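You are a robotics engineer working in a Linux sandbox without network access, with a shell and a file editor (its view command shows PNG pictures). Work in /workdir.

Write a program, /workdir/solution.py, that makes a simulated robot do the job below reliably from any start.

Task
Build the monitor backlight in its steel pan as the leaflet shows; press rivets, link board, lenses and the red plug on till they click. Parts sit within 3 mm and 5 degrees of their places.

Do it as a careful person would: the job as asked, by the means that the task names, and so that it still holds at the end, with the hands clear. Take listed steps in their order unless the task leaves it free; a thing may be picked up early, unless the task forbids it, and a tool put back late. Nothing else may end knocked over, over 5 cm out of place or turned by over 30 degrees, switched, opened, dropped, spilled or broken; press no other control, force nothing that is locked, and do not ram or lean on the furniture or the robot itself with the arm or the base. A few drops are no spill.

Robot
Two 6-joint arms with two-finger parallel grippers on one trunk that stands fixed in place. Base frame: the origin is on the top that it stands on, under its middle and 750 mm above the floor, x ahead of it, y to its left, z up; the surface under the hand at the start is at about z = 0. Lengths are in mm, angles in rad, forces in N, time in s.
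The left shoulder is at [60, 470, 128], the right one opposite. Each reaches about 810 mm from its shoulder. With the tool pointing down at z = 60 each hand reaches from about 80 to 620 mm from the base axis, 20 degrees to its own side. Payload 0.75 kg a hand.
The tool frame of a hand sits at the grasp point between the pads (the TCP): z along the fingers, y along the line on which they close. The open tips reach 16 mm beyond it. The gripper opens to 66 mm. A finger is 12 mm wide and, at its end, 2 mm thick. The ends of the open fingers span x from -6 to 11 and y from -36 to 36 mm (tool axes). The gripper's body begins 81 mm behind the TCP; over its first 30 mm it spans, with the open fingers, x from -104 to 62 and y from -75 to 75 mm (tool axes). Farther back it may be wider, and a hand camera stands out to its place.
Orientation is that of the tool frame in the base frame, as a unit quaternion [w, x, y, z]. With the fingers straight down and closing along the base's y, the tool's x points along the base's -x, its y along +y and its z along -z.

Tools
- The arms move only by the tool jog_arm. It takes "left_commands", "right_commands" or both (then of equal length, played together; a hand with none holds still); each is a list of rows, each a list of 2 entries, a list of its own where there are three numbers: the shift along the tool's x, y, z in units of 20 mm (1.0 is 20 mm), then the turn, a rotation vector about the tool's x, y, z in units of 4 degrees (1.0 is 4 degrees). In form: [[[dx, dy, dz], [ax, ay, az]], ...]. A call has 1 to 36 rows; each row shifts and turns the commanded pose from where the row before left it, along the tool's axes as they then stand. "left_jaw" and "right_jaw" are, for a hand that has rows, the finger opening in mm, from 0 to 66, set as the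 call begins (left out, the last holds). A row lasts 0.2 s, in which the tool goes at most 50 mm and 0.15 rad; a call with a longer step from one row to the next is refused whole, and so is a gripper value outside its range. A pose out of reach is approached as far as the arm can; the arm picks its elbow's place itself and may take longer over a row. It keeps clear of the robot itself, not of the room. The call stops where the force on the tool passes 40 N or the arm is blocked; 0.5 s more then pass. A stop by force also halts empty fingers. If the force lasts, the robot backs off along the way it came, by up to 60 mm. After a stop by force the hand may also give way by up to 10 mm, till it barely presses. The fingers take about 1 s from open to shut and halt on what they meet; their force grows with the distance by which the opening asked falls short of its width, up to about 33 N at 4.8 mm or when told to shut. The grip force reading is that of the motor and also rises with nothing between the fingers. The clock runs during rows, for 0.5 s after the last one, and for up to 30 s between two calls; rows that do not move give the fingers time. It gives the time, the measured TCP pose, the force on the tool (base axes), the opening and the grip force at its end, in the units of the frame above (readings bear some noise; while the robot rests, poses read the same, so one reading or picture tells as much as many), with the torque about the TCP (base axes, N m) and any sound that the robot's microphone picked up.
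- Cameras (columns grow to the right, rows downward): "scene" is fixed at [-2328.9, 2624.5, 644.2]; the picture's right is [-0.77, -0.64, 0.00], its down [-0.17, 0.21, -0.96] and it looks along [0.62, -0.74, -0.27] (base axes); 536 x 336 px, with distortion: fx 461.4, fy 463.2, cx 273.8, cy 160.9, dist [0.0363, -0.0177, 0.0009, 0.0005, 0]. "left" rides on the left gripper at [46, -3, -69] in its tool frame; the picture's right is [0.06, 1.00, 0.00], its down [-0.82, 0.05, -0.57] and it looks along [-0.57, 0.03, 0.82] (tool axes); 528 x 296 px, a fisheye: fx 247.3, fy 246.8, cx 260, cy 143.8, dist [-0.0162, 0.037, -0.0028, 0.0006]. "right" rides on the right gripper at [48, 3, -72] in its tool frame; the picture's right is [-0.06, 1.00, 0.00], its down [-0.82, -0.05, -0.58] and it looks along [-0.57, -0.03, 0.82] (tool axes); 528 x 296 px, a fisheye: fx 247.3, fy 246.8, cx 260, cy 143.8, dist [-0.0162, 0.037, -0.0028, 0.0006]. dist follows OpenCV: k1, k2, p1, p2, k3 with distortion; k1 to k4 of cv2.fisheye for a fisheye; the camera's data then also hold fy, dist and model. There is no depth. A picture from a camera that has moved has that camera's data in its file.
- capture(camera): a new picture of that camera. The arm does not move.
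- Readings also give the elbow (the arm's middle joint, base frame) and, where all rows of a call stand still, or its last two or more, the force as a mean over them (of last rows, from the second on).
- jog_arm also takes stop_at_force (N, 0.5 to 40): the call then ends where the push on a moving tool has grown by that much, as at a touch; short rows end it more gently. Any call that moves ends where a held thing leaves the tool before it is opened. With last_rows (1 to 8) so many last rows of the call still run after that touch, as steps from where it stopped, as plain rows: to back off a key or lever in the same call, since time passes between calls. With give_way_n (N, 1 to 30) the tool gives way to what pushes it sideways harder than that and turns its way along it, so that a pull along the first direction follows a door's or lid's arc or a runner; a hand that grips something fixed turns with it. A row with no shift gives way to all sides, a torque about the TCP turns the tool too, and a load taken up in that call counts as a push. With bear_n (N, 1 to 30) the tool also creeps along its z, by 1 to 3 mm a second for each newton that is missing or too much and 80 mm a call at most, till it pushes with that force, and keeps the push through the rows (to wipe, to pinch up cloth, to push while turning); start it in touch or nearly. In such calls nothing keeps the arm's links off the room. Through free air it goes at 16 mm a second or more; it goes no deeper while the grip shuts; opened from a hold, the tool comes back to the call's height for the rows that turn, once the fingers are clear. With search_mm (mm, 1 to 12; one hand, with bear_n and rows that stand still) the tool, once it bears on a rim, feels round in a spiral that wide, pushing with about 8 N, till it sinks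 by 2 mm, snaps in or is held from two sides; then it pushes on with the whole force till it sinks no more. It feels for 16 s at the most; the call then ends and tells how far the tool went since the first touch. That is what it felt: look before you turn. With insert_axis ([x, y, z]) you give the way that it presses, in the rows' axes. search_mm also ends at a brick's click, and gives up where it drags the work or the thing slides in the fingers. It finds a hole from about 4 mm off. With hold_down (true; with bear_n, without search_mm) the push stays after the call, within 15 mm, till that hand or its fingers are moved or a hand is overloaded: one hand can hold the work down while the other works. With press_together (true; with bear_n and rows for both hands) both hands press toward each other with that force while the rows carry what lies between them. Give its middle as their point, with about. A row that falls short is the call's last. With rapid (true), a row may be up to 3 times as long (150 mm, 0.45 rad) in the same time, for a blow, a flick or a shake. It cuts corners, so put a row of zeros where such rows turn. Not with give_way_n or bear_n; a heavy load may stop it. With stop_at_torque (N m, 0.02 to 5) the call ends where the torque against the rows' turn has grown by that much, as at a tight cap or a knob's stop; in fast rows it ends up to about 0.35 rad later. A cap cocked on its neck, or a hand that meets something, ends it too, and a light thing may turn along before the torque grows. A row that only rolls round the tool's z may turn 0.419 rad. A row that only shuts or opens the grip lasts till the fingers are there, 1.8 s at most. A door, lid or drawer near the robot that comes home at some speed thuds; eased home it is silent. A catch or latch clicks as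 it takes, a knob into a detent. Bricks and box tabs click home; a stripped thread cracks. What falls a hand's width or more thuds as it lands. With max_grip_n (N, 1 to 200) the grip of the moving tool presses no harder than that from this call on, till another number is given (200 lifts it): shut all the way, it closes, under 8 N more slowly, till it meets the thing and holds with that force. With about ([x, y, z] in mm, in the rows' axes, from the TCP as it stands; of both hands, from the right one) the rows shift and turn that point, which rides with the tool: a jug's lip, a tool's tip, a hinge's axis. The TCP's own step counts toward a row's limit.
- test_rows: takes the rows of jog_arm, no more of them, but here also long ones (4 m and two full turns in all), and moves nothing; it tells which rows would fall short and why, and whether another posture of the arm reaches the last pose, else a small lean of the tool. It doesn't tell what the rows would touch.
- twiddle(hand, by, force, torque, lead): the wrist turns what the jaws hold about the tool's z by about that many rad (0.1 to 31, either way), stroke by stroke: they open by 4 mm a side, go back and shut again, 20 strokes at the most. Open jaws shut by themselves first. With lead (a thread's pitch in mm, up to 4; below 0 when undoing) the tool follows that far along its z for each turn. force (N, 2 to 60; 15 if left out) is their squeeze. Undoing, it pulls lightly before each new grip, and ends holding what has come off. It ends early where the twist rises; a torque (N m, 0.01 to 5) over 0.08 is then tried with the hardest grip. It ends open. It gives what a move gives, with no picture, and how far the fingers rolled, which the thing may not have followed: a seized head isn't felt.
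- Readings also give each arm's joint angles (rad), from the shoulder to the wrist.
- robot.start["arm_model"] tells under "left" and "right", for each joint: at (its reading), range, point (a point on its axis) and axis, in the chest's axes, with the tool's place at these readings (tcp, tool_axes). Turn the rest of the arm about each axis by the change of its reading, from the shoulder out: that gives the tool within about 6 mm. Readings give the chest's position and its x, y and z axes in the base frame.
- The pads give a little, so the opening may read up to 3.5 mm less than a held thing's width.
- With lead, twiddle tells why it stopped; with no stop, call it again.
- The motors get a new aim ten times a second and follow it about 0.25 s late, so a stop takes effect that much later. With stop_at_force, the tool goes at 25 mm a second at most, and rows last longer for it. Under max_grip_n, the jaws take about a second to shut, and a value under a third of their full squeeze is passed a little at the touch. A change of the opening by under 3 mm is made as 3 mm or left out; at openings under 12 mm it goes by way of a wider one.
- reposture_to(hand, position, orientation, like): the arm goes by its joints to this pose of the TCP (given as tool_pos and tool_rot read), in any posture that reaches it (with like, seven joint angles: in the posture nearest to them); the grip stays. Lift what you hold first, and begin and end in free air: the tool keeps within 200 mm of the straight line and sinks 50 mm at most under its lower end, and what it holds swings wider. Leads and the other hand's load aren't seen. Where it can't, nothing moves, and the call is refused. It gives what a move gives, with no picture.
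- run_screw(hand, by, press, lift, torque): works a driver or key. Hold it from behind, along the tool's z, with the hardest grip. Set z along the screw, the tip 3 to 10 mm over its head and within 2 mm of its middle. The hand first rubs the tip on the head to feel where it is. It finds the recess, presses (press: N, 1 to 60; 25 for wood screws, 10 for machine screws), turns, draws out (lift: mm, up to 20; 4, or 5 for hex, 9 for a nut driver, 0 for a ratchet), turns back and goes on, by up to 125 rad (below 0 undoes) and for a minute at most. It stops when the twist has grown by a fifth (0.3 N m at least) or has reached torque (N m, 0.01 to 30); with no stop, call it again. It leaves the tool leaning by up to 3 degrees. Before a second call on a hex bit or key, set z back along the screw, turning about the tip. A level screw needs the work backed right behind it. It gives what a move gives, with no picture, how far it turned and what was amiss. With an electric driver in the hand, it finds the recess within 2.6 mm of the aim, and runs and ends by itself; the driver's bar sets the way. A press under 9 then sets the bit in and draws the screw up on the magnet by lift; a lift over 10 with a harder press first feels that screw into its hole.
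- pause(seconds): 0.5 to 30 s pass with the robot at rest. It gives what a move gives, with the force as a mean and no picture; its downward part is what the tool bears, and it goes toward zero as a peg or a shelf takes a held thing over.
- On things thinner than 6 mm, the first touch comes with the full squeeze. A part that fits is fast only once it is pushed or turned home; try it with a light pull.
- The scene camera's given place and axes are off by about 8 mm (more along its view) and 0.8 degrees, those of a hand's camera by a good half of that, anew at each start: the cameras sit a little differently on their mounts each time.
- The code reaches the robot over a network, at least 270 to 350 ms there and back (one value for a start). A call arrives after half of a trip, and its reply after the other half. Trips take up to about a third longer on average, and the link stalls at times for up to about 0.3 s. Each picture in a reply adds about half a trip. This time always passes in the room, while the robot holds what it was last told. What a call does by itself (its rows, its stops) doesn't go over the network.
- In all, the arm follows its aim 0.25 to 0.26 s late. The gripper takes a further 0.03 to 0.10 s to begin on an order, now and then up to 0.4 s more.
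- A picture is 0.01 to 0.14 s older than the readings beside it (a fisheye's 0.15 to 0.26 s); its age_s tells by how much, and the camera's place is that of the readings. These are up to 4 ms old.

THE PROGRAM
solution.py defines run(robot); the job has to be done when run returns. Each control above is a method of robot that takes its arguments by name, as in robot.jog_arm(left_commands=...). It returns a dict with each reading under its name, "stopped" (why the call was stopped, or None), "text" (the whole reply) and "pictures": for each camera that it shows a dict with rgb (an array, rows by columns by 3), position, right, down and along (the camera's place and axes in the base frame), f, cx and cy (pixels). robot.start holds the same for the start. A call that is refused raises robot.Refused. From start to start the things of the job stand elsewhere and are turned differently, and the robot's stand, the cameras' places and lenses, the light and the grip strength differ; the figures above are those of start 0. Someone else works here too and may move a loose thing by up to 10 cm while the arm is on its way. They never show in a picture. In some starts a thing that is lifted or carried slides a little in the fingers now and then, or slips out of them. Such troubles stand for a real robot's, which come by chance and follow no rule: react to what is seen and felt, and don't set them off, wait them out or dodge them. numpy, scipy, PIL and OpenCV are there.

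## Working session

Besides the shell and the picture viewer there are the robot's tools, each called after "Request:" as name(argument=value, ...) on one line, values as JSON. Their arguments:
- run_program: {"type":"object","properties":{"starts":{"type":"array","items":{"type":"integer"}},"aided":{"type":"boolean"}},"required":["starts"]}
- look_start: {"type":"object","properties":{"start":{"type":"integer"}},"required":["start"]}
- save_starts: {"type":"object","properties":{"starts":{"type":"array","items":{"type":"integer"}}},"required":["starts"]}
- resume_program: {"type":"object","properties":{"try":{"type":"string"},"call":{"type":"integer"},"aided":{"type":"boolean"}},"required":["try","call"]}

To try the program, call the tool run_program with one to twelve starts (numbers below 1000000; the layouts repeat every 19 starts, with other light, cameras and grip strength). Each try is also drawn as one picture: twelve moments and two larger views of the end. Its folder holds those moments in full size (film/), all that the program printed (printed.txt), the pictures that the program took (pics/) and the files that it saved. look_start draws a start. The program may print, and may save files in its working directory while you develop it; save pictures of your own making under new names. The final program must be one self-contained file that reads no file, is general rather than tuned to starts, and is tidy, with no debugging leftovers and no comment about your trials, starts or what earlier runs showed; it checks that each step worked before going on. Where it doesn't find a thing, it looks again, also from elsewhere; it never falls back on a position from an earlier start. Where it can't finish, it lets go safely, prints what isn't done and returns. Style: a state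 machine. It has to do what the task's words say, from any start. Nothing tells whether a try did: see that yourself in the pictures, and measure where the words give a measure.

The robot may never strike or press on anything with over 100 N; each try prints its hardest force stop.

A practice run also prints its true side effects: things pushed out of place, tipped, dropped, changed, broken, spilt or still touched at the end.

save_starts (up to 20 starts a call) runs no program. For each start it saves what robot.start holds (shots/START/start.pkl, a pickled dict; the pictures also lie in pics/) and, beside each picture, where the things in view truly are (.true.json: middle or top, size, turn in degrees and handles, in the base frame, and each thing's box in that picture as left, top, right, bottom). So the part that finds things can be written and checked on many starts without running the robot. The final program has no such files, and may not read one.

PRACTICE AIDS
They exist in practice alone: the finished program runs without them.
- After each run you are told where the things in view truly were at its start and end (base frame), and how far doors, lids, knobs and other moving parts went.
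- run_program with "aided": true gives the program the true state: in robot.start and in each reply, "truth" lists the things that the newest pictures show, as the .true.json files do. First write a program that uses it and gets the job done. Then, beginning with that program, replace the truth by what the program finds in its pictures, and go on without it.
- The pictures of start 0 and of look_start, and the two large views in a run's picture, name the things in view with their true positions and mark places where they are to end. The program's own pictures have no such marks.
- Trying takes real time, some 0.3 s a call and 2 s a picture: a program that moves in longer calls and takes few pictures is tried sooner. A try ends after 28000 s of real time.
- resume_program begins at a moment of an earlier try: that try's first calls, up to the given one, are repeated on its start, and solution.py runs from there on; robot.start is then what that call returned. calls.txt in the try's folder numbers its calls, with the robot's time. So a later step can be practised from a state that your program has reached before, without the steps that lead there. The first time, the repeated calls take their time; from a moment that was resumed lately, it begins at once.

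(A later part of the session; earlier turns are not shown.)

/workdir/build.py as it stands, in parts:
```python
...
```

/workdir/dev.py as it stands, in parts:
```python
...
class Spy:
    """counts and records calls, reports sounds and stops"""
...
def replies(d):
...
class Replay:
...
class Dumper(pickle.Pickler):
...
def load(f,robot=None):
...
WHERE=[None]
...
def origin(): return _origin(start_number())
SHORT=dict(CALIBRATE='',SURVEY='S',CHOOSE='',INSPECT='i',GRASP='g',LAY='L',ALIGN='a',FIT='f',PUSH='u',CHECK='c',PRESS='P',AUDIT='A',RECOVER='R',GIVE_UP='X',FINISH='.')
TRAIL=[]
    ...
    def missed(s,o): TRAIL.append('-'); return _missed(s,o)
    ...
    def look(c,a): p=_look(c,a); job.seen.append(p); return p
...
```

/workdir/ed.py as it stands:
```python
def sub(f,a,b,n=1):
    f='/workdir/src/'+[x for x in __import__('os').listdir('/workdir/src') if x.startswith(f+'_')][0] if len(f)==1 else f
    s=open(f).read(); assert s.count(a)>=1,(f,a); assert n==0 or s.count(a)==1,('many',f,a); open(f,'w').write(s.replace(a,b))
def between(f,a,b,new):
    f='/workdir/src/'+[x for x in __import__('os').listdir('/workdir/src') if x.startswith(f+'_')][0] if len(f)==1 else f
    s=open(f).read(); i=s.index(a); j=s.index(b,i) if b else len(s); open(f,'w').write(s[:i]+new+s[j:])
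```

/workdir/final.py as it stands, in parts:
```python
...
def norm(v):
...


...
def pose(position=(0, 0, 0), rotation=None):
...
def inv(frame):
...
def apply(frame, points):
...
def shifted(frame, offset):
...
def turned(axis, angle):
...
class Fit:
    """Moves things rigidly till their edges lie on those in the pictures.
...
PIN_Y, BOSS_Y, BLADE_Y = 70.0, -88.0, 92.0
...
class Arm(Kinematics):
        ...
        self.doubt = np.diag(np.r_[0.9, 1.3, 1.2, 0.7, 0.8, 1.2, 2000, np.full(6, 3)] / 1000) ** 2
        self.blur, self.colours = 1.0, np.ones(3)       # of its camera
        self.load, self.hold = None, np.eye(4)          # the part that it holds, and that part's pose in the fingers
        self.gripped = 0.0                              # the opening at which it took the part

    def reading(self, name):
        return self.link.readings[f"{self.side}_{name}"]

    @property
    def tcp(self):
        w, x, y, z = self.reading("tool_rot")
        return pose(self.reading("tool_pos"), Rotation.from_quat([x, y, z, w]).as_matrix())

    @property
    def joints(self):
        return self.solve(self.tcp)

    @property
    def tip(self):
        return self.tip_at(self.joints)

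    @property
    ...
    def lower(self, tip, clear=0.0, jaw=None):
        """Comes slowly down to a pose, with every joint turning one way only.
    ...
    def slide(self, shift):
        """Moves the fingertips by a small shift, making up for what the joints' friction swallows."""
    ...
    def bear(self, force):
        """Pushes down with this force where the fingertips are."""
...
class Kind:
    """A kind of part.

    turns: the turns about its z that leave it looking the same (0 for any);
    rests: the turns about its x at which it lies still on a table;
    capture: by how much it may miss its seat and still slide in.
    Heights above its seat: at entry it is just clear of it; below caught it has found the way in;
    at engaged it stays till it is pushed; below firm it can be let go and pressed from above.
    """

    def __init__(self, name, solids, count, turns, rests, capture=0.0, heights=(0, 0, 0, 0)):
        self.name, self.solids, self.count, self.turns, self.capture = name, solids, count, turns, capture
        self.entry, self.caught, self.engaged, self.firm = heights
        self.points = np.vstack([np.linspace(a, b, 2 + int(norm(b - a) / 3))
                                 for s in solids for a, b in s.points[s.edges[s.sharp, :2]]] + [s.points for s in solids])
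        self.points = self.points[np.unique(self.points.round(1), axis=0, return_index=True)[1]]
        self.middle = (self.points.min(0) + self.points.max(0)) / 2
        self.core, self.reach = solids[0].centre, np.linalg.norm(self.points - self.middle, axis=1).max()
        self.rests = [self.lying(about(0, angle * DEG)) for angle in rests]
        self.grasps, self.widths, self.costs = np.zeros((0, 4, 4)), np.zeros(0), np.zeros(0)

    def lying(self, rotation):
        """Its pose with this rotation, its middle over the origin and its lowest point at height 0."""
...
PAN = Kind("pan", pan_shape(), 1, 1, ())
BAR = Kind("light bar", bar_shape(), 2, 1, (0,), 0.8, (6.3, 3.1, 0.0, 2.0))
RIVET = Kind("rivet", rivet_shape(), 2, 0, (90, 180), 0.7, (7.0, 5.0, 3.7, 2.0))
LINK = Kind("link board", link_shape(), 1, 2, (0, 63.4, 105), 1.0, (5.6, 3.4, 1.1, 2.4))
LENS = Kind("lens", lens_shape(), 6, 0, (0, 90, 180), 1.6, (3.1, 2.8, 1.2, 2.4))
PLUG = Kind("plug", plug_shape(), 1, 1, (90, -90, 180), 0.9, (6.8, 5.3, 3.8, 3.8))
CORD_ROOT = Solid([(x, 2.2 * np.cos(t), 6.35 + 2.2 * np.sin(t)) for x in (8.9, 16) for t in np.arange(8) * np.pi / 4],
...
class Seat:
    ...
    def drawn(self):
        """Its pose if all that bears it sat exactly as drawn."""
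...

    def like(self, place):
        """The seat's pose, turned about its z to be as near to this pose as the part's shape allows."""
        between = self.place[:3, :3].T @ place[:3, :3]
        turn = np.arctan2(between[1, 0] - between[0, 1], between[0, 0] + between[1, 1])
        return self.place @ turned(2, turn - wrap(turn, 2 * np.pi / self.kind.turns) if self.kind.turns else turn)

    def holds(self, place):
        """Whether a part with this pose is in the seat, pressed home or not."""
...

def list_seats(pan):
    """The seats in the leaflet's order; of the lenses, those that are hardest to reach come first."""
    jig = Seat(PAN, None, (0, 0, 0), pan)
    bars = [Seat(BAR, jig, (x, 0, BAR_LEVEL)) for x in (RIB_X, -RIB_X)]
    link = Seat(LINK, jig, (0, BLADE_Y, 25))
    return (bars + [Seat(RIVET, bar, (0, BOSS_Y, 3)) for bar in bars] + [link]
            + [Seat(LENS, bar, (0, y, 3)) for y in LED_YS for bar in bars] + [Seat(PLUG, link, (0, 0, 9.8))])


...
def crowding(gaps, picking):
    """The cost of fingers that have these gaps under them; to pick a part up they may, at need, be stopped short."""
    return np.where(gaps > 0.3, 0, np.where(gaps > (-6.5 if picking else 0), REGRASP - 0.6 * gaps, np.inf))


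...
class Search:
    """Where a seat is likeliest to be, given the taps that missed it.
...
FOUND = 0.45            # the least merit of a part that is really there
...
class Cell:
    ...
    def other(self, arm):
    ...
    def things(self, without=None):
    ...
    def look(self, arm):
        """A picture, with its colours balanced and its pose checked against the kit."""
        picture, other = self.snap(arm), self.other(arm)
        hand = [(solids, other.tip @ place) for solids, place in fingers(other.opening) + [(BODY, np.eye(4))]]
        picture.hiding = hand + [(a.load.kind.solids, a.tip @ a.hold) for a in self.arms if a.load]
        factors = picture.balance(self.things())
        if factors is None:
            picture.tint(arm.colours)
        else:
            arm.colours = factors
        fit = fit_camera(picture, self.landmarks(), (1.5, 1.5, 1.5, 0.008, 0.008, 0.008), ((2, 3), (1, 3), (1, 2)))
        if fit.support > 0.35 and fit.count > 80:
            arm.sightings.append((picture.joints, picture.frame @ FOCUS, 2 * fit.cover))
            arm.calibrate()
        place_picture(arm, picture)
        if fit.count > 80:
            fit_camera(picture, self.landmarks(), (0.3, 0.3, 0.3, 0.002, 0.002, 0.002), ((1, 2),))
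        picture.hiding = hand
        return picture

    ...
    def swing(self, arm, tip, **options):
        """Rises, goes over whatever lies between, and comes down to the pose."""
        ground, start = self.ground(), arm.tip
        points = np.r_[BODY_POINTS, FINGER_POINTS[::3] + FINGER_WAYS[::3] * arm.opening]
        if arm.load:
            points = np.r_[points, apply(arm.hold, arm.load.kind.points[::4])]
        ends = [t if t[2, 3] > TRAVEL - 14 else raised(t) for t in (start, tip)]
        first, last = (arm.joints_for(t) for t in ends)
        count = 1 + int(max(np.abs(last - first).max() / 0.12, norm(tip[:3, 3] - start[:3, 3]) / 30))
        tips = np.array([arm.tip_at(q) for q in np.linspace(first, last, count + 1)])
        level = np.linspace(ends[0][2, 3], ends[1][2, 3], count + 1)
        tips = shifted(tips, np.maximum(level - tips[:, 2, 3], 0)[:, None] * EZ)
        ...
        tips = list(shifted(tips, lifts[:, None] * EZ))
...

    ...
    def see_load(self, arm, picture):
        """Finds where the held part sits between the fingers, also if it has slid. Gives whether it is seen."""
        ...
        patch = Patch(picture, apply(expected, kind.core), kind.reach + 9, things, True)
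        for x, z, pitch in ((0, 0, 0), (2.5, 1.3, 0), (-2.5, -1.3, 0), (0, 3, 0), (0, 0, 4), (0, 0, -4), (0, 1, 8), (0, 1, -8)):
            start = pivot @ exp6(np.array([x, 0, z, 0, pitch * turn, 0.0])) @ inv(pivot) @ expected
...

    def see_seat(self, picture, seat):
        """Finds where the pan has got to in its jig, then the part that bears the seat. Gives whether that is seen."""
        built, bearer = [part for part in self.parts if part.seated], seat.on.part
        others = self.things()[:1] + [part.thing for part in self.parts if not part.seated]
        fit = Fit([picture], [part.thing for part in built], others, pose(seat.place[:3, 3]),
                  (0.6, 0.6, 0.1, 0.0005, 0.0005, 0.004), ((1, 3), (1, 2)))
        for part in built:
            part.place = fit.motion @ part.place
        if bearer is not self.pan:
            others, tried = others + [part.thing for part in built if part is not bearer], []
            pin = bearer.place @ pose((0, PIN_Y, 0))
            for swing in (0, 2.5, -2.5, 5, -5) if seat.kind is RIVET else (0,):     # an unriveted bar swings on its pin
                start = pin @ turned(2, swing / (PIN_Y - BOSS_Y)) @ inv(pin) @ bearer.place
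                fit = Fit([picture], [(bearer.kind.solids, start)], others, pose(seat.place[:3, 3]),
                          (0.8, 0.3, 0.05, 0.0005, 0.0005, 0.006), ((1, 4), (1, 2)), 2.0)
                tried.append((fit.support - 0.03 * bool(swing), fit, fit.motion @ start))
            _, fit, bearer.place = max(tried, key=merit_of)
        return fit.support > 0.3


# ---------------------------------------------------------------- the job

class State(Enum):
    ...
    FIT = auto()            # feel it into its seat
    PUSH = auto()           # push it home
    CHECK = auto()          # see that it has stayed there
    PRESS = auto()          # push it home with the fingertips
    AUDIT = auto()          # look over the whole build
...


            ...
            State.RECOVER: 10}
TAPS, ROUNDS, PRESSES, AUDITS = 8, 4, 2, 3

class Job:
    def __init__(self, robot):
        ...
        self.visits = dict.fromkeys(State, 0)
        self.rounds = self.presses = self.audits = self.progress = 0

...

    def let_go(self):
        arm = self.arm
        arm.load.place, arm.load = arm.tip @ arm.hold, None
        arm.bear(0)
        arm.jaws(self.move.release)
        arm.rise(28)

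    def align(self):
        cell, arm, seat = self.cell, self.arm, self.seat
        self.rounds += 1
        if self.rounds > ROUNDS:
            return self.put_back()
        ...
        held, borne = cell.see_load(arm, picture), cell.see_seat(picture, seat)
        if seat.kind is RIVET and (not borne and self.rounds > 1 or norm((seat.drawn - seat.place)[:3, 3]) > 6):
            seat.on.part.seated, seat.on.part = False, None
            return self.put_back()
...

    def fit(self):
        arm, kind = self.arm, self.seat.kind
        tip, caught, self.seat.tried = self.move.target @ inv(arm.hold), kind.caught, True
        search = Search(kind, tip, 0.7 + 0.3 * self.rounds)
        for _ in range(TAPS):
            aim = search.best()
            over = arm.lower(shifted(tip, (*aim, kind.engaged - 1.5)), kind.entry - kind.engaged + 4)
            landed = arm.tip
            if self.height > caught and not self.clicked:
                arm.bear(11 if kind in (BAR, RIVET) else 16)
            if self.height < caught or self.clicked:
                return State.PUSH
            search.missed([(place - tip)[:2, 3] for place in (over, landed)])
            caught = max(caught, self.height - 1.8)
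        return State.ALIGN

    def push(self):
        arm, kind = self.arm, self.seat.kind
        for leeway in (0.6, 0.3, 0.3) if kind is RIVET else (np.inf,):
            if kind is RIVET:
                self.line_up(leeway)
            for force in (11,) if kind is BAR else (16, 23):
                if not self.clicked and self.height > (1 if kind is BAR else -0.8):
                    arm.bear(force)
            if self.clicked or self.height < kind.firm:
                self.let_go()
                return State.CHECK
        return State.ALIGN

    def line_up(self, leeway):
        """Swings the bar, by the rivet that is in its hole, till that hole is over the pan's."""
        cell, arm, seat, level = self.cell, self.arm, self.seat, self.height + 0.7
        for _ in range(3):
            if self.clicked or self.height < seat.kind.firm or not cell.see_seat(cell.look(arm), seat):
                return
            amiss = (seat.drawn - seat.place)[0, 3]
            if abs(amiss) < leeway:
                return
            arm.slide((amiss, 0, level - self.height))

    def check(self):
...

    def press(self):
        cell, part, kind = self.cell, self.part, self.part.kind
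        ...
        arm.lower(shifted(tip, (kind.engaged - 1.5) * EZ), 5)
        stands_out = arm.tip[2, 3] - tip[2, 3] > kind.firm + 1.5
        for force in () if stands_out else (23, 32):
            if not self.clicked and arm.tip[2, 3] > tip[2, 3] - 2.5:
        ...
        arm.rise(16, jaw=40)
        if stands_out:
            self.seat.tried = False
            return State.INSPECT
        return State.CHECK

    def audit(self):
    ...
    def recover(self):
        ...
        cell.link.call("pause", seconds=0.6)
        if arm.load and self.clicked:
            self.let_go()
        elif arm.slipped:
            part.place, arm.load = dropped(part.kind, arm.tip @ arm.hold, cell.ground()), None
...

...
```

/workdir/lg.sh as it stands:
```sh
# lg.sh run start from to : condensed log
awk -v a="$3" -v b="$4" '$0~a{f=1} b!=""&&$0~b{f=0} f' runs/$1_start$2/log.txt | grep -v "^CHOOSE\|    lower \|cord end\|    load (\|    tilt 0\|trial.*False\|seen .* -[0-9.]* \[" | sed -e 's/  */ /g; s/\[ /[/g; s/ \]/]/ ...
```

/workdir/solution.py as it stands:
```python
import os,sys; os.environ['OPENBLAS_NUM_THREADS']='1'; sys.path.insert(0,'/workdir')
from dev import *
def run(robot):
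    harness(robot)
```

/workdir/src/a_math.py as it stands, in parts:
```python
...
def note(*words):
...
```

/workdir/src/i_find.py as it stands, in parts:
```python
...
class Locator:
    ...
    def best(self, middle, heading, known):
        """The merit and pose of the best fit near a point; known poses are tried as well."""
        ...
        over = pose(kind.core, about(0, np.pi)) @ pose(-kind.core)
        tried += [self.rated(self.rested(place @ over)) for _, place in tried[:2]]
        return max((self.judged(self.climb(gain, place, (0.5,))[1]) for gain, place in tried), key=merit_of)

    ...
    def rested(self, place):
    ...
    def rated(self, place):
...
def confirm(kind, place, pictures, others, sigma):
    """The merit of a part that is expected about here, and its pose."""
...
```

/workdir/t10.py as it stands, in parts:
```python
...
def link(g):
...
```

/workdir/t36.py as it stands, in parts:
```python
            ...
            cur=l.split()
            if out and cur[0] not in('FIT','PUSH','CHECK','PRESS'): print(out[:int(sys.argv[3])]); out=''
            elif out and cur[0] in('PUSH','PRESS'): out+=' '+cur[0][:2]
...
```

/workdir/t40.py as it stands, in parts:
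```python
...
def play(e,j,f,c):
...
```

```bash
cd /workdir; W=300 bash lg.sh 031 100 "INSPECT lens" "INSPECT plug" | grep -v "^PUSH\|^$" | sed 's/|confirm \([0-9.]*\) [0-9]* \([-0-9.]*\) [^|]*/|cf \1 \2/; s/ |bearer[^|]*//; s/ |seen lens \[[^]]*\] \([0-9.]*\) [^|]*/ s\1/g' | awk '/^INSPECT|^GRASP|^ALIGN|^FIT|^PRESS|^CHECK|^SURVEY/' | cut -c1-210 | sed -n '1,22p'; echo ...; W=420 bash lg.sh 031 100 "AUDIT" "" | sed 's/ |confirm[^|]*//g'
```

```text
INSPECT lens n=399 | seen lens [132.08 -176.91 12.71] 2.4 [-0.04 -0.05 1.] | belief [132.1 -176.9 12.7] tilt 4 truth [-0.1 -0.1 -0.7] 0
GRASP lens n=405 | plan right True 0.31 [-14, -10] 29.8 [33.2 49.97 17.95] | confirm 0.6 58 -0.26 [-0.09 -0.13 -0.01]
INSPECT lens n=410 | belief [132.1 -176.9 12.7] tilt 4 truth [33.9 -54.1 -3.7] 42
SURVEY n=416 | seen lens [100.28 -234.91 12.46] 2.59 [0. -0.01 1.] | parts plug(131,113) lens(109,-69) lens(41,-310) lens(150,-283) lens(116,-325) lens(166,-231) lens(100,-235)
INSPECT lens n=434 | seen lens [100.47 -234.82 12.26] 2.67 [-0.05 -0. 1.] | belief [100.5 -234.8 12.3] tilt 3 truth [-0.5 -0.2 -0.3] 0
GRASP lens n=442 | plan right True 0.31 [-12, -10] 29.8 [33.2 49.97 17.95] | confirm 1.0 56 1.74 [-0.25 -0.02 0.22] | at [-0.56 0.86 -0.37] | grip 15.7 16.8
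ALIGN lens n=455 | held 0 0.48 [-0.54 -0.47 -0.25 0.14 -1.3 -0.05] | bearer 0.62 182 [0.27 0.11 -0.02] off [-0.31 3.49 -0.03] | belief [33.8 51.1 34.2] tilt 2 truth [-0.8 -0.1 -0.2] 2
FIT lens n=460 | tap [0. 0.] [0.74 0.1 4.95] [0.55 0.17 2.86]
CHECK lens n=471 | confirm 0.54 56 0.75 [1.12 0.39 1.29] | belief [34.5 50.4 24.2] tilt 0 truth [-0.5 -0.4 0.8] 11
PRESS lens n=472 | poke [-0.49 -1.39 4.38]
INSPECT lens n=493 | seen lens [34.09 50.44 25.21] 1.33 [-0.07 0.17 0.98] | belief [34.1 50.4 25.2] tilt 11 truth [-0.1 -0.4 -0.2] 11
GRASP lens n=499 | plan left True 0.25 [-11, 0] 29.8 [33.37 49.99 17.91] | confirm 0.67 64 0.98 [-0.05 0.19 0.24] | at [-0.85 -0.14 -1.89] | at [-0.63 0.21 -0.18] | grip 15.8 16.8
ALIGN lens n=522 | held 0 0.72 [-0.71 -0.08 0.73 -0.1 2.12 0.07] | bearer 0.68 68 [-0.03 -0.54 -0.02] off [-0.34 2.96 -0.04] | belief [34.5 50. 30.4] tilt 2 truth [-0.5 0. 0.6] 8
FIT lens n=527 | tap [0. 0.] [0.41 -0.3 5.65] [-0.35 -2.39 1.45]
CHECK lens n=536 | confirm 0.5 62 0.33 [0.72 0.05 -0.1] | belief [33.3 49.5 23.] tilt 0 truth [-0.3 -1.5 2.] 0
INSPECT lens n=537 | seen lens [32.61 47.46 24.77] 1.29 [-0.14 -0.02 0.99] | belief [32.6 47.5 24.8] tilt 8 truth [0.4 0.5 0.2] 0
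PRESS lens n=543 | poke [0.46 -0.62 2.43] | [call 552] {'heard': 'snap'} | poke 23 [0.15 -0.22 0.93] True
CHECK lens n=555 | belief [33.3 49.5 23.] tilt 0 truth [-0.3 -2.5 0.] 0
INSPECT lens n=555 | seen lens [40.96 -310.17 12.73] 2.16 [-0.04 0.02 1.] | belief [41. -310.2 12.7] tilt 3 truth [0. 0.2 -0.7] 0
GRASP lens n=563 | plan right True 0.31 [-2, 0] 29.8 [-34.43 46.77 18.04] | confirm 0.96 56 1.99 [-0.32 0.05 0.19] | at [-0.01 -0.1 0.73] | grip 15.8 16.8
ALIGN lens n=576 | held 6 0.79 [0.13 0.15 0.51 -0. 20.08 0.02] | bearer 0.84 330 [0.02 -0.34 0.] off [-0.07 -0.07 -0.02] | belief [-32.9 46.9 31.] tilt 20 truth [-1.1 0.1 -0.] 2
FIT lens n=581 | tap [0. 0.] [1.98 -0.37 4.13] [2.45 -0.01 3.76]
...

AUDIT plug n=1001 | confirm 0.41 66 1.24 [-0.22 -2.33 0.35] | audit rivet 1.48 | confirm 0.96 56 1.63 [-0.92 -0.2 -0.02] | audit rivet 2.21 | confirm 0.43 42 -0.04 [-0.67 0.27 -0.92] | audit lens 0.22
INSPECT lens n=1007 | seen lens [33.61 45.94 23.47] 1.53 [-0.06 0.03 1.] | belief [33.9 45.8 22.9] tilt 0 truth [-0.9 0.2 0.1] 0
AUDIT lens n=1013 | confirm 0.39 67 1.18 [-0.13 -2.19 0.54] | audit rivet 1.41 | confirm 0.96 56 1.62 [-0.9 -0.2 0.31] | audit rivet 2.2 | confirm 0.66 65 0.7 [-0.52 -0.3 0.45] | audit lens 1.09 | confirm 0.73 33 0.55 [-0.26 -0.28 0.41] | audit lens 0.98 | confirm 0.5 40 -0.21 [0.55 1.01 -0.41] | audit lens 0.09
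INSPECT lens n=1021 | seen lens [33.82 -6.17 23.39] 1.66 [-0.03 -0.03 1.] | belief [34. -6. 22.9] tilt 0 truth [-1. 0. 0.1] 0
AUDIT lens n=1027 | confirm 0.41 66 1.38 [-0.16 -2.45 0.76] | audit rivet 1.63 | confirm 0.98 56 1.64 [-0.83 -0.1 0.4] | audit rivet 2.23 | confirm 0.58 65 0.76 [-0.6 -0.24 0.65] | audit lens 1.11 | confirm 0.62 34 0.44 [-0.16 -0.26 0.12] | audit lens 0.81 | confirm 0.78 64 1.03 [-0.56 -0.2 0.39] | audit lens 1.5 | confirm 0.91 34 0.95 [-1.52 -0.37 0.83] | audit lens 1.49 | confirm 0.61 64 0.84 [-0.54 -1.99 0.47] | a
FINISH lens n=1035 |The backlight is built.
```

```bash
cd /workdir; python3 t36.py 031 lens 170 | grep -v "!$" ; python3 t36.py 031 lens 200 | grep "PR" | grep "!$" | cut -c1-140
```

```text
100 455 r-12,-10 h0 -0.5,-0.2,-1 T-0.8,-0.1,-0.2/2/2 |0.6,0.2,2.9 >2.5 PU >2.5 >1.9 PR >4.4
100 522 l-11,0 h0 -0.7,0.7,2 T-0.5,0.0,0.6/2/8 |-0.3,-2.4,1.4 PU >0.1 >-0.3
100 576 r-2,0 h6 0.1,0.5,20 T-1.1,0.1,-0.0/20/2 |2.5,-0.0,3.8 >1.6 PU >1.5 >0.9
100 747 r29,-10 h0 0.0,0.1,7 T0.4,0.5,-0.0/6/1 |-0.8,-0.7,3.1 >2.9 |0.8,0.6,3.3 >2.4 PU >2.4 >1.1 PR >3.1 >2.7 >2.6 PR >3.3 >2.9 >2.7
100 816 r8,0 h0 0.6,-0.0,1 T0.5,0.9,-0.5/1/7 |0.6,1.2,3.4 >2.3 PU >2.1 >1.7 PR >3.1 >2.6 >2.8
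101 308 r-20,-20 h0 0.5,0.5,-1 T-1.0,-0.6,-0.7/1/1 |0.2,1.5,2.3 PU >2.2 >0.6 PR >2.3 >2.0 >1.9 PR >2.2 >1.8 >1.7
103 663 r-8,30 h0 0.1,0.2,0 T0.4,-0.5,-0.8/0/4 |0.3,-0.3,1.6 PU >0.6 >0.4
95 371 r-11,-10 h0 -0.0,0.1,1 T-0.4,-0.3,-0.8/1/1 |0.9,0.9,3.5 >2.2 PU >2.1 >1.8 PR >2.6 >1.8 >1.7
102 510 r26,-10 h0 1.0,-0.3,-2 T-1.3,-0.7,1.2/2/12 |0.0,0.7,1.5 PU >0.4 >0.2 PR >2.2 >0.7!
103 700 r-20,10 h0 -1.0,-0.0,-8 T-0.5,0.1,0.9/8/11 |-0.7,-0.2,1.1 PU >-0.5 >-0.6 PR >1.8 >0.5!
107 419 r-31,-30 h0 -0.6,-0.4,-3 T-0.6,-0.1,0.2/3/2 |-0.8,0.6,1.8 PU >0.8 >0.3! PR >2.1 >0.9!
95 609 r25,-10 h0 -1.3,-0.3,2 T-0.2,-0.5,0.3/2/5 |-0.6,0.2,1.3 PU >1.0 >0.9 PR >2.2 >0.7!
97 439 r-8,-10 h0 -0.8,-0.8,-1 T-0.3,0.3,0.4/1/6 |-0.3,0.6,1.8 PU >0.9 >0.8 PR >1.9 >0.6!
99 385 r-13,-10 h0 -0.3,0.2,5 T-0.5,0.2,0.7/6/5 |-0.6,-0.0,0.6 PU >-0.4 >-0.5 PR >1.2 >-0.2!
99 448 r-11,-10 h0 -1.2,-0.5,-0 T-0.9,-0.0,0.7/1/7 |-0.2,-0.0,1.1 PU >0.7 >0.7 PR >1.7 >-0.1!
```

```bash
cd /workdir; W=260 bash lg.sh 031 101 "ALIGN lens n=308" "ALIGN lens n=4" | cut -c1-260 | head -14; W=260 bash lg.sh 031 95 "ALIGN lens n=371" "ALIGN lens n=45" | head -11
```

```text
ALIGN lens n=308 | held 0 0.7 [0.48 0.11 0.51 0.18 -0.99 0.06] | bearer 0.85 60 [0.44 0.09 0.01] off [0.92 0.24 0.01] | belief [-34. 46.6 30.7] tilt 1 truth [-1. -0.6 -0.7] 1
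FIT lens n=313 | tap [0. 0.] [-0.26 0.97 6.4] [0.2 1.47 2.3]
PUSH lens n=325 | push 16 [0.33 1.48 2.19] | push 23 [0.25 1.65 0.57]
CHECK lens n=330 | confirm 0.42 64 0.64 [0.37 0.62 -0.08] | belief [-32.5 48.1 23.2] tilt 0 truth [0.5 1.9 1.8] 14
PRESS lens n=331 | poke [0.11 -0.55 2.33] | poke 23 [0.2 -0.69 2.03] | poke 32 [0.3 -0.69 1.93]
CHECK lens n=346 | confirm 0.56 34 0.34 [0.47 0.95 -0.9] | belief [-32.4 48.5 22.4] tilt 0 truth [0.4 1.5 2.6] 14
PRESS lens n=347 | poke [-0.28 -0.46 2.21] | poke 23 [-0.08 -0.56 1.81] | poke 32 [-0.08 -0.66 1.71]
CHECK lens n=360 | belief [-32.8 47.5 23.3] tilt 0 truth [0.8 1.5 1.7] 14
INSPECT lens n=360 | seen lens [-32.32 49.57 25.25] 1.49 [0.01 0.16 0.99] | belief [-32.3 49.6 25.2] tilt 9 truth [0.3 -0.6 -0.2] 14
GRASP lens n=366 | plan left True 0.26 [-9, 0] 29.8 [-32.85 47.51 18.33] | confirm 0.76 62 0.44 [0.91 0.5 0.09] | at [-0.15 -0.25 -0.27] | grip 16.0 16.8
ALIGN lens n=376 | held 0 0.71 [-0.53 0.22 1. 0.06 -2.15 0.24] | bearer 0.87 75 [-0.66 -0.28 -0.02] off [0.26 -0.04 -0.01] | belief [-32.2 47.6 30.9] tilt 2 truth [-0.8 -0.6 1.1] 4
FIT lens n=381 | tap [0. 0.] [-0.03 0.07 5.63] [0.18 -0.44 0.63]
PUSH lens n=388 | push 16 [-0.02 -0.44 0.03] | [call 390] {'heard': 'snap'} | push 23 [-0.11 -0.41 -1.27] True

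ALIGN lens n=371 | held 0 0.55 [-0.01 -0.07 0.15 -0.14 1.13 -0.] | bearer 0.99 70 [0.27 0.75 -0.05] off [0.3 0.54 -0.04] | belief [-33.6 45.3 30.8] tilt 1 truth [-0.4 -0.3 -0.8] 1
FIT lens n=376 | tap [0. 0.] [1.05 0.29 6.25] [0.91 0.95 3.45]
PUSH lens n=389 | push 16 [1.3 1.16 2.15] | push 23 [1.3 1.06 1.75]
CHECK lens n=394 | confirm 0.46 61 0.74 [0.28 0.13 -0.28] | belief [-33.2 47.3 22.8] tilt 0 truth [0.2 1.7 2.2] 8
PRESS lens n=395 | poke [0.83 -1.42 2.62] | poke 23 [0.95 -0.88 1.83] | poke 32 [0.88 -0.99 1.72]
CHECK lens n=416 | confirm 0.33 52 0.12 [-0.8 0.3 -0.] | belief [-33.5 47.1 23.] tilt 0 truth [1.5 1.9 2.] 9
INSPECT lens n=417 | seen lens [-31.87 48.69 25.92] 1.3 [0.07 0.04 1.] | belief [-31.9 48.7 25.9] tilt 5 truth [-0.1 0.3 -0.9] 9
GRASP lens n=423 | plan left True 0.3 [5, 0] 29.8 [-33.5 47.13 18.05] | confirm 0.66 58 0.84 [0.14 -0.01 0.06] | at [-0.25 -0.04 0.74] | grip 15.8 16.8
ALIGN lens n=434 | held 0 0.39 [0.84 0.23 0.37 -0.15 -0.15 0.14] | bearer 0.9 70 [-0.55 -0.22 -0.01] off [-0.25 0.32 -0.05] | belief [-32.6 48.2 32.5] tilt 0 truth [-0.4 -0.2 -0.5] 4
FIT lens n=439 | tap [0. 0.] [0.47 0.42 6.06] [0.41 0.13 1.76]
```

```bash
cd /workdir; for f in runs/03[01]_start*/log.txt; do awk -v s=$(echo $f | sed 's/.*start//; s/.log.txt//') '/^[A-Z][A-Z]/{k=$2; st=substr($1,1,1)} k=="rivet"&&/plan/{p=$5 $6; sub(/.*,/,"",p); if(p!="") printf "\n%s %s ",s,p} k=="rivet"&&/bearer/{o=$0; sub(/.*off \[ */,"",o); split(o,a," "); printf " %s%s/%s(%.1f,%.1f)",st,$2,$3,a[1],a[2]}' $f; done | grep "A" | grep -v "^104" | cut -c1-170
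```

```text
86 -50]  A0.92/452(-0.1,-0.2) P0.86/373(-0.2,-0.1)
86 -50]  A0.89/291(0.1,-0.1) P0.83/326(0.2,0.1)
89 -50]  A0.86/304(-0.5,-0.3) P0.85/311(0.3,-0.3)
89 40]  A0.86/21(-0.3,0.2) P0.78/23(-0.4,0.3)
90 -50]  A0.93/437(-0.4,0.2) P0.87/361(-0.3,0.2)
90 -50]  A0.89/438(-0.4,0.5) P0.86/433(-0.1,0.5)
100 50]  A0.77/30(0.6,0.7) P0.73/45(1.3,1.5) P0.55/51(3.9,1.6) P0.38/58(-0.1,1.6) P0.46/57(-4.2,2.7) P0.53/49(-0.7,3.2) P0.65/46(-0.1,2.9)
100 0]  A0.52/77(-0.3,2.8) P0.59/66(-0.4,3.4)
100 40]  A0.71/76(0.6,0.3)
101 -50]  A0.88/283(0.5,0.7)
101 50]  A0.83/29(0.0,0.1)
102 50]  A0.92/39(0.0,-0.2) P0.65/48(0.0,-0.7)
102 -50]  A0.9/287(-0.5,-0.3) P0.85/327(-0.8,-0.3) P0.86/317(-0.8,-0.1) P0.86/316(-0.5,-0.2)
103 40]  A0.86/29(0.2,-0.1) P0.89/27(0.7,-0.6) P0.68/25(0.6,-0.8)
103 -50]  A0.43/492(0.9,-0.9) P0.47/451(-4.3,-0.7) P0.49/414(-3.8,-0.6) P0.49/374(-3.5,-0.5)
103 0]  A0.37/105(-7.1,-0.2)
103 40]  A0.92/25(0.6,0.7)
103 -50]  A0.81/200(-0.4,-0.2) P0.74/227(-0.6,-0.2) P0.71/228(-0.5,-0.2)
106 40]  A0.88/49(-0.8,-0.1) P0.6/47(-0.6,-0.8)
106 50]  A0.9/189(0.2,0.5) P0.83/230(1.2,0.5) P0.83/224(0.5,0.5)
107 -50]  A0.91/236(-0.8,-0.1) P0.85/290(-1.0,-0.1) P0.87/283(-0.6,-0.2) P0.87/298(-1.3,-0.0) P0.92/290(-0.8,-0.1) P0.86/294(-0.2,-0.1)
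107 -50]  A0.82/255(-0.3,-0.6) P0.78/286(-1.7,-0.2) P0.77/283(-1.1,-0.1) P0.77/282(2.6,0.6)
95 0]  A0.82/118(0.0,0.2) P0.81/85(0.1,0.5)
95 40]  A0.73/88(0.0,0.3) P0.68/100(0.6,-0.2)
96 -50]  A0.89/481(0.6,-0.1) P0.82/475(0.3,-0.0)
96 -50]  A0.84/226(0.3,0.1)
97 50]  A0.9/105(0.6,0.3) P0.85/170(0.6,0.4)
97 -50]  A0.92/222(1.4,-0.6) P0.84/302(1.1,-0.6) P0.84/308(0.3,-0.1)
98 -50]  A0.86/458(-0.9,0.3) P0.85/457(-0.2,0.5)
98 -50]  A0.81/192(-0.7,-0.2) P0.73/222(-0.2,-0.5)
99 -50]  A0.91/300(0.5,0.2) P0.79/326(0.4,0.3)
99 40]  A0.92/25(-0.1,1.1)
```

```bash
cd /workdir; python3 - <<'E'
from ed import *
# parts
sub('g','''    at engaged it stays till it is pushed; below firm it can be let go and pressed from above.
    """

    def __init__(self, name, solids, count, turns, rests, capture=0.0, heights=(0, 0, 0, 0)):
        self.name, self.solids, self.count, self.turns, self.capture = name, solids, count, turns, capture
        self.entry, self.caught, self.engaged, self.firm = heights
''','''    at engaged it stays till it is pushed; below firm it can be let go and pressed from above.
    forces: those with which it is pushed home, one after the other.
    """

    def __init__(self, name, solids, count, turns, rests, capture=0.0, heights=(0, 0, 0, 0), forces=()):
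        self.name, self.solids, self.count, self.turns, self.capture = name, solids, count, turns, capture
        (self.entry, self.caught, self.engaged, self.firm), self.forces = heights, forces
''')
sub('g','(6.3, 3.1, 0.0, 2.0))','(6.3, 3.1, 0.0, 2.0), (11,))')
sub('g','(7.0, 5.0, 3.7, 2.0))','(7.0, 5.0, 3.7, 2.0), (11, 17, 23))')
sub('g','(5.6, 3.4, 1.1, 2.4))','(5.6, 3.4, 1.1, 2.4), (16, 23))')
sub('g','(3.1, 2.8, 1.2, 2.4))','(3.1, 2.8, 1.2, 2.4), (16, 23))')
sub('g','(6.8, 5.3, 3.8, 3.8))','(6.8, 5.3, 3.8, 1.6), (16, 23, 30))')
sub('g','''    def like(self, place):''','''    @property
    def astray(self):
        """How far along x it is from where it is drawn."""
        return (self.place - self.drawn)[0, 3]

    def like(self, place):''')
sub('g','''def list_seats(pan):''','''def swung(place, shift):
    """A bar's pose after it has swung on its pin till its rivet hole has shifted by so much."""
    pin = pose((0, PIN_Y, 0))
    return place @ pin @ turned(2, shift / (PIN_Y - BOSS_Y)) @ inv(pin)


def list_seats(pan):''')
sub('h','gaps > (-6.5 if picking else 0)','gaps > (-12 if picking else 0)')
sub('i','''        tried += [self.rated(self.rested(place @ over)) for _, place in tried[:2]]
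''','''        tried += [self.rated(self.rested(place @ over)) for _, place in tried[:2] if kind is not BAR]
''')
sub('j','((0, 0, 0), (2.5, 1.3, 0), (-2.5, -1.3, 0), (0, 3, 0), (0, 0, 4), (0, 0, -4), (0, 1, 8), (0, 1, -8))','((0, 0, 0), (2.5, 1.3, 0), (-2.5, -1.3, 0), (0, 3, 0), (0, 0, 4), (0, 0, -4))')
between('j','    def see_seat(',None,'''    def see_seat(self, picture, seat):
        """Finds where the pan has got to in its jig, then the seat's bearer if that has play. Gives whether it shows."""
        built, bearer, pivot = [part for part in self.parts if part.seated], seat.on.part, pose(seat.place[:3, 3])
        rigid = [part for part in built if part is not bearer or seat.kind is not RIVET]
        others = self.things()[:1] + [part.thing for part in self.parts if part not in rigid]
        fit = Fit([picture], [part.thing for part in rigid], others, pivot, (0.6, 0.6, 0.1, 0.0005, 0.0005, 0.004),
                  ((1, 3), (1, 2)))
        for part in built:
            part.place = fit.motion @ part.place
        note("pan", fit.support, fit.count, fit.twist[:2], self.pan.place[:2, 3])
        if seat.kind not in (RIVET, PLUG):
            return fit.support > 0.3
        start = swung(seat.on.place, seat.astray) if seat.kind is RIVET else seat.on.like(bearer.place)
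        others = self.things()[:1] + [part.thing for part in self.parts if part is not bearer]
        fit = Fit([picture], [(bearer.kind.solids, start)], others, pivot, (0.8, 0.3, 0.05, 0.0005, 0.0005, 0.006),
                  ((1, 4), (1, 2)), 2.0)
        if fit.support > 0.58:
            bearer.place = fit.motion @ start
        note("bearer", fit.support, fit.count, fit.twist[:3], "off", seat.place[:3, 3] - seat.drawn[:3, 3])
        return fit.support > 0.58 or seat.kind is PLUG
''')
# job
sub('k','''    PUSH = auto()           # push it home
''','''    PUSH = auto()           # push it home
    LINE_UP = auto()        # swing a bar, by the rivet that is in its hole, till that hole is over the pan's
''')
sub('k','TAPS, ROUNDS, PRESSES, AUDITS = 8, 4, 2, 3','TAPS, ROUNDS, SWINGS, PRESSES, AUDITS = 8, 4, 4, 2, 3')
sub('k','self.rounds = self.presses = self.audits','self.rounds = self.swings = self.presses = self.audits')
sub('k','''    def let_go(self):
        arm = self.arm
        arm.load.place, arm.load = arm.tip @ arm.hold, None
        arm.bear(0)
''','''    def let_go(self, force=0.0):
        """Opens the fingers, while they still bear down with this force, and rises."""
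        arm = self.arm
        arm.load.place, arm.load = arm.tip @ arm.hold, None
        arm.bear(force)
''')
sub('k','''        self.rounds += 1
''','''        self.rounds, self.swings = self.rounds + 1, 0
''')
sub('k','''        if seat.kind is RIVET and (not borne and self.rounds > 1 or norm((seat.drawn - seat.place)[:3, 3]) > 6):
''','''        if seat.kind is RIVET and (not borne and self.rounds > 1 or abs(seat.astray) > 4):
''')
between('k','    def fit(self):','    def press(self):','''    def fit(self):
        arm, kind = self.arm, self.seat.kind
        tip, caught, self.seat.tried = self.move.target @ inv(arm.hold), kind.caught, True
        search, low = Search(kind, tip, 0.7 + 0.3 * self.rounds), kind.engaged - 1.5
        for _ in range(TAPS):
            aim = search.best()
            over = arm.lower(shifted(tip, (*aim, low)), max(kind.entry + 3, caught + 4.5) - low)
            landed = arm.tip
            note("tap", aim, (over - tip)[:3, 3], (landed - tip)[:3, 3])
            for force, within in zip(kind.forces, (np.inf, 0.9 * (kind is PLUG))):
                if caught < self.height < caught + within and not self.clicked:
                    arm.bear(force)
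                    note("trial", (arm.tip - tip)[:3, 3], self.clicked)
            if self.height < caught or self.clicked:
                return State.PUSH
            search.missed([(place - tip)[:2, 3] for place in (over, landed)])
            caught = max(caught, self.height - 1.8)
        return State.ALIGN

    def push(self):
        arm, kind = self.arm, self.seat.kind
        for force in kind.forces:
            if not self.clicked and self.height > (1 if kind is BAR else -1.5):
                arm.bear(force)
                note("push", force, (arm.tip @ arm.hold - self.move.target)[:3, 3], self.clicked)
        if self.clicked or self.height < kind.firm:
            self.let_go(2 if kind is BAR else 5)
            return State.CHECK
        if kind is RIVET and self.height < kind.caught and self.swings < SWINGS:
            return State.LINE_UP
        return State.ALIGN

    def line_up(self):
        cell, arm, seat = self.cell, self.arm, self.seat
        self.swings += 1
        arm.bear(0)
        cell.see_seat(cell.look(arm), seat)
        shift = -np.clip(seat.astray, -1.5, 1.5) if abs(seat.astray) > 0.35 else 0.6 * (-1) ** self.swings
        before = arm.tip
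        arm.slide((shift, 0, 0.4))
        seat.on.part.place = swung(seat.on.part.place, (arm.tip - before)[0, 3])
        return State.PUSH

    def check(self):
        cell, part = self.cell, self.part
        part.place, part.home = self.seat.like(part.place), self.clicked
        if part.home:
            return self.accept()
        if part.kind is BAR or self.presses:
            return State.INSPECT
        merit, place = confirm(part.kind, part.place, [cell.look(self.arm)], cell.things(part),
                               (0.7, 0.7, 0.7, 0.01, 0.01, 0.01))
        if merit < FOUND + 0.2 or not self.seat.holds(place):
            return State.INSPECT
        part.place = place
        return State.PRESS

    def accept(self):
        """The part is home in its seat. A bar can swing there till its rivet is in."""
        part, seat = self.part, self.seat
        if part.kind is RIVET:
            seat.on.part.place = seat.on.place
        if part.kind is BAR:
            part.place = swung(seat.place, apply(inv(seat.place) @ part.place, (0, BOSS_Y, 0))[0])
        else:
            part.place = seat.like(part.place)
        part.seated, seat.part, self.cell.link.clicked = True, part, False
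        taken = sum(bool(each.part) for each in self.seats)
        if taken > self.progress:
            self.progress, self.visits = taken, dict.fromkeys(State, 0)
        return State.CHOOSE

''')
sub('k','''        stands_out = arm.tip[2, 3] - tip[2, 3] > kind.firm + 1.5
''','''        stands_out = arm.tip[2, 3] - tip[2, 3] > max(kind.firm, kind.engaged) + 2
''')
sub('k','''        if stands_out:
            self.seat.tried = False
            return State.INSPECT
        return State.CHECK
''','''        return State.INSPECT if stands_out else State.CHECK
''')
sub('k','''        if arm.load and self.clicked:
            self.let_go()
''','''        if arm.load and self.clicked:
            self.let_go(5)
''')
sub('dev.py',"PUSH='u',","PUSH='u',LINE_UP='~',")
sub('t36.py',"('FIT','PUSH','CHECK','PRESS')","('FIT','PUSH','CHECK','PRESS','LINE_UP')")
E
grep -h "^ALIGN\|held" runs/031_start*/log.txt | awk '/^ALIGN/{k=$2} /held/{print k,$2}' | sort | uniq -c | tr '\n' ';'; python3 build.py
cat > t84.py <<'E'
"""replay ALIGN states: pan + bearer fits with the present code"""
from dev import *
import contextlib,re
for f in sorted(glob.glob(f'runs/{sys.argv[1]}_start*/ck*_ALIGN.pkl')):
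    d=os.path.dirname(f); n=int(os.path.basename(f)[2:].split('_')[0])
    if not re.search(rf'ALIGN {sys.argv[2]}.* n={n} ',open(d+'/log.txt').read()): continue
    R=[e for e in replies(d) if e[0]>n]; i=next((i for i,e in enumerate(R) if e[1]=='capture'),None)
    if i is None or i>7: continue
    WHERE[0]=d; robot=Spy(Replay(d,R[i][0]-1),n); job,st=load(f,robot)
    job.cell.link.readings.update({a:b for a,b in R[i-1][3].items() if a.startswith(('left_','right_'))})
    with contextlib.redirect_stdout(io.StringIO()) as o: job.cell.see_seat(job.cell.look(job.arm),job.seat)
    print(d[-3:],n,re.sub(r'\s+',' ',o.getvalue()))
E
OPENBLAS_NUM_THREADS=1 python3 t84.py 031 rivet | grep -v "^104" | cut -c1-150
```

```text
     71 lens 0;      1 lens 6;     27 light 0;      1 light 101];      1 light was;     10 link 0;      1 link 1;     15 plug 0;      1 plug 3;     33 rivet 0;      1 rivet 2;      1 rivet 5;      1 rivet 598];      1 rivet was;2246 lines; long: [212, 440, 1026, 1546, 1564, 1609, 1637, 1840, 1872, 2030]
100 138  pan 0.95 238 [-0.03 -0.01] [0.04 0.16] bearer 0.49 41 [ 0.43 0.02 -0. ] off [0.26 0.43 0. ] 
100 205  pan 0.92 500 [-0.2 0.06] [-0.2 0.48] bearer 0.8 79 [-0.23 -0.15 -0.01] off [-0.32 -0.15 -0.01] 
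100 334  pan 0.88 403 [-0.27 0.02] [-0.42 0.51] bearer 0.64 96 [ 0.44 -0.05 -0. ] off [ 0.53 -0.05 -0. ] 
101 129  pan 0.74 500 [ 0.13 -0.19] [0.26 0.03] bearer 0.89 282 [-0.17 0.74 0.05] off [0.4 0.74 0.05] 
101 180  pan 0.9 500 [-0.1 0. ] [ 0.22 -0.03] bearer 0.72 40 [ 0.08 0.18 -0. ] off [ 0.08 0.18 -0. ] 
102 139  pan 0.97 500 [-0.03 -0. ] [ 0.4 -0.15] bearer 0.61 57 [-0.03 -0.15 0. ] off [ 0.01 -0.15 0. ] 
102 221  pan 0.79 500 [-0.65 0.55] [0.08 0.24] bearer 0.91 287 [ 0.41 -0.55 0.04] off [-0.21 -0.55 0.04] 
103 132  pan 0.98 204 [-0.02 0.01] [-0.02 -0.01] bearer 0.59 56 [ 0.14 -0.05 -0. ] off [ 0.2 -0.05 -0. ] 
103 214  pan 0.74 500 [-0.07 0.06] [-0.12 0.09] bearer 0.41 490 [ 0.52 -0.22 -0.01] off [ 0.59 -0.77 0. ] 
103 269  pan 0.89 479 [0.01 0.01] [-0.32 -0.11] bearer 0.22 111 [-0.79 -0.25 -0. ] off [-3.51 -0.54 0. ] 
103 408  pan 0.93 206 [-0. 0.1] [-0.32 0.02] bearer 0.59 51 [ 0.25 -0.5 0. ] off [ 0.71 -0.5 0. ] 
103 446  pan 0.75 500 [-0.32 0.6 ] [-0.5 0.57] bearer 0.77 201 [ 0.63 -0.27 0.05] off [-0.4 -0.27 0.05] 
106 130  pan 0.96 218 [0. 0.] [-0.09 -0.06] bearer 0.69 70 [ 0.22 -0.08 -0.01] off [-0.79 -0.08 -0.01] 
106 194  pan 0.58 500 [-0.16 -0.02] [-0.12 -0.13] bearer 0.85 204 [-0.26 0.6 -0.01] off [ 0.14 0.61 -0.01] 
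107 132  pan 0.93 355 [-0.03 0.09] [-0.27 0.06] bearer 0.91 236 [ 0.58 -0.22 0.11] off [-0.28 -0.22 0.11] 
107 181  pan 0.71 500 [0.65 0.55] [1.1 0.42] bearer 0.84 254 [ 0.41 -0.69 0.09] off [-0.04 -0.68 0.1 ] 
t95 152  pan 0.96 500 [-0.1 0.02] [0.31 0.24] bearer 0.79 128 [ 0.51 0.2 -0. ] off [ 0.07 0.2 -0. ] 
t95 218  pan 0.9 479 [-0.01 -0.05] [0.27 0.22] bearer 0.61 114 [ 0.16 0.24 -0. ] off [ 0.03 0.24 -0. ] 
t96 213  pan 0.77 500 [ 0.18 -0.04] [ 0.17 -0.14] bearer 0.9 478 [-0.3 0.01 0.07] off [0.41 0.02 0.07] 
t96 318  pan 0.82 500 [-0.1 0.51] [-0.05 0.34] bearer 0.81 227 [1.01 0.02 0.08] off [0.38 0.02 0.08] 
t97 139  pan 0.91 407 [ 0.03 -0.07] [-0. 0.1] bearer 0.88 113 [0.28 0.31 0.02] off [0.56 0.31 0.02] 
t97 221  pan 0.82 500 [-0.26 0.09] [0.13 0.05] bearer 0.93 222 [ 0.68 -0.65 0.08] off [ 1.56 -0.65 0.08] 
t98 165  pan 0.85 500 [ 0.08 -0.08] [0.15 0.22] bearer 0.86 457 [-0.53 0.41 0.08] off [-1.11 0.41 0.08] 
t98 233  pan 0.79 474 [0.04 0.14] [0.02 0.33] bearer 0.8 191 [-0.12 -0.39 0.04] off [-0.7 -0.38 0.04] 
t99 157  pan 0.87 436 [0.23 0.05] [0. 0.16] bearer 0.86 301 [0.59 0.36 0.13] off [0.63 0.36 0.13] 
t99 212  pan 0.68 500 [-0.23 -0.42] [0.15 0.08] bearer 0.51 51 [ 0.62 0.05 -0. ] off [-0.81 0.15 0. ] 
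```

```bash
cd /workdir; python3 - <<'E'
from ed import *
sub('j','''        picture.hiding = hand + [(a.load.kind.solids, a.tip @ a.hold) for a in self.arms if a.load]
''','''        if arm.load:
            arm.load.place = arm.tip @ arm.hold
        picture.hiding = hand + [each.load.thing for each in self.arms if each.load]
''')
sub('t84.py',"job.cell.see_seat(job.cell.look(job.arm),job.seat)","p=job.cell.look(job.arm); job.cell.see_load(job.arm,p); o.truncate(0); o.seek(0); job.cell.see_seat(p,job.seat)")
E
OPENBLAS_NUM_THREADS=1 python3 t84.py 031 rivet | grep -v "^104" | sed 's/.*bearer//' | awk '{printf "%s/%s ",$1,$2}'; echo; OPENBLAS_NUM_THREADS=1 python3 t84.py 031 lens | awk '{printf "%s/%s ",$4,$5}'; OPENBLAS_NUM_THREADS=1 python3 t84.py 031 lens | grep "^101\|^t95" | cut -c1-100
```

```text
0.77/30 0.89/93 0.78/73 0.89/280 0.83/29 0.9/39 0.92/287 0.82/28 0.41/490 0.23/100 0.92/24 0.77/201 0.85/48 0.9/189 0.91/236 0.82/254 0.83/118 0.73/88 0.9/477 0.8/226 0.92/106 0.93/222 0.86/457 0.8/191 0.86/300 0.88/25 
0.82/500 0.77/500 0.73/500 0.75/500 0.72/500 0.3/500 0.67/500 0.61/500 0.67/500 0.56/500 0.45/479 0.53/453 0.73/500 0.83/364 0.89/500 0.79/444 0.92/500 0.78/500 0.86/500 0.91/500 0.91/500 0.82/500 0.83/500 0.83/500 0.81/467 0.8/475 0.85/403 0.79/372 0.74/500 0.74/500 0.74/500 0.85/500 0.81/500 0.66/500 0.79/500 0.7/500 0.84/500 0.81/500 0.73/500 0.73/500 0.83/500 0.75/500 0.84/500 0.71/500 0.82/500 0.64/500 0.63/500 0.7/500 0.87/500 0.82/500 0.86/500 0.88/500 0.84/500 0.86/500 0.76/500 0.84/500 0.9/500 0.84/500 0.68/500 0.76/500 0.86/500 0.7/500 0.77/480 0.9/500 0.87/500 0.83/500 0.75/500 0.8/500 0.65/500 0.9/500 0.81/500 0.8/500 101 278  pan 0.45 479 [0.06 0.44] [0. 0.47] 
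101 308  pan 0.53 453 [0.05 0.67] [-0.2 0.96] 
101 376  pan 0.73 500 [-0.2 -1.07] [-0.17 0.06] 
101 411  pan 0.83 364 [-0.01 0.14] [-0.2 0.11] 
101 475  pan 0.89 500 [-0.04 -0.12] [-0.25 0.05] 
101 510  pan 0.79 444 [ 0.01 -0.03] [-0.29 -0.01] 
101 544  pan 0.92 500 [ 0.02 -0.1 ] [-0.21 -0.14] 
t95 336  pan 0.75 500 [-0.12 -0.01] [0.21 0.15] 
t95 371  pan 0.84 500 [-0.03 0.45] [0.19 0.61] 
t95 434  pan 0.71 500 [ 0.03 -0.36] [0.4 0.39] 
t95 479  pan 0.82 500 [-0.02 0.22] [0.38 0.6 ] 
t95 519  pan 0.64 500 [-0.12 -0.05] [0.25 0.57] 
t95 572  pan 0.63 500 [-0.06 -0.03] [0.24 0.58] 
t95 609  pan 0.7 500 [-0.12 0.02] [0.16 0.58] 
```

```bash
cd /workdir; python3 build.py; rm -rf runs/02[0-8]_start*/pics runs/029_start*/pics; df -h /workdir | tail -1
```

```text
2248 lines; long: [212, 440, 1026, 1546, 1564, 1609, 1637, 1842, 1874, 2032]
/dev/vda        252G   13G   69G  16% /
```

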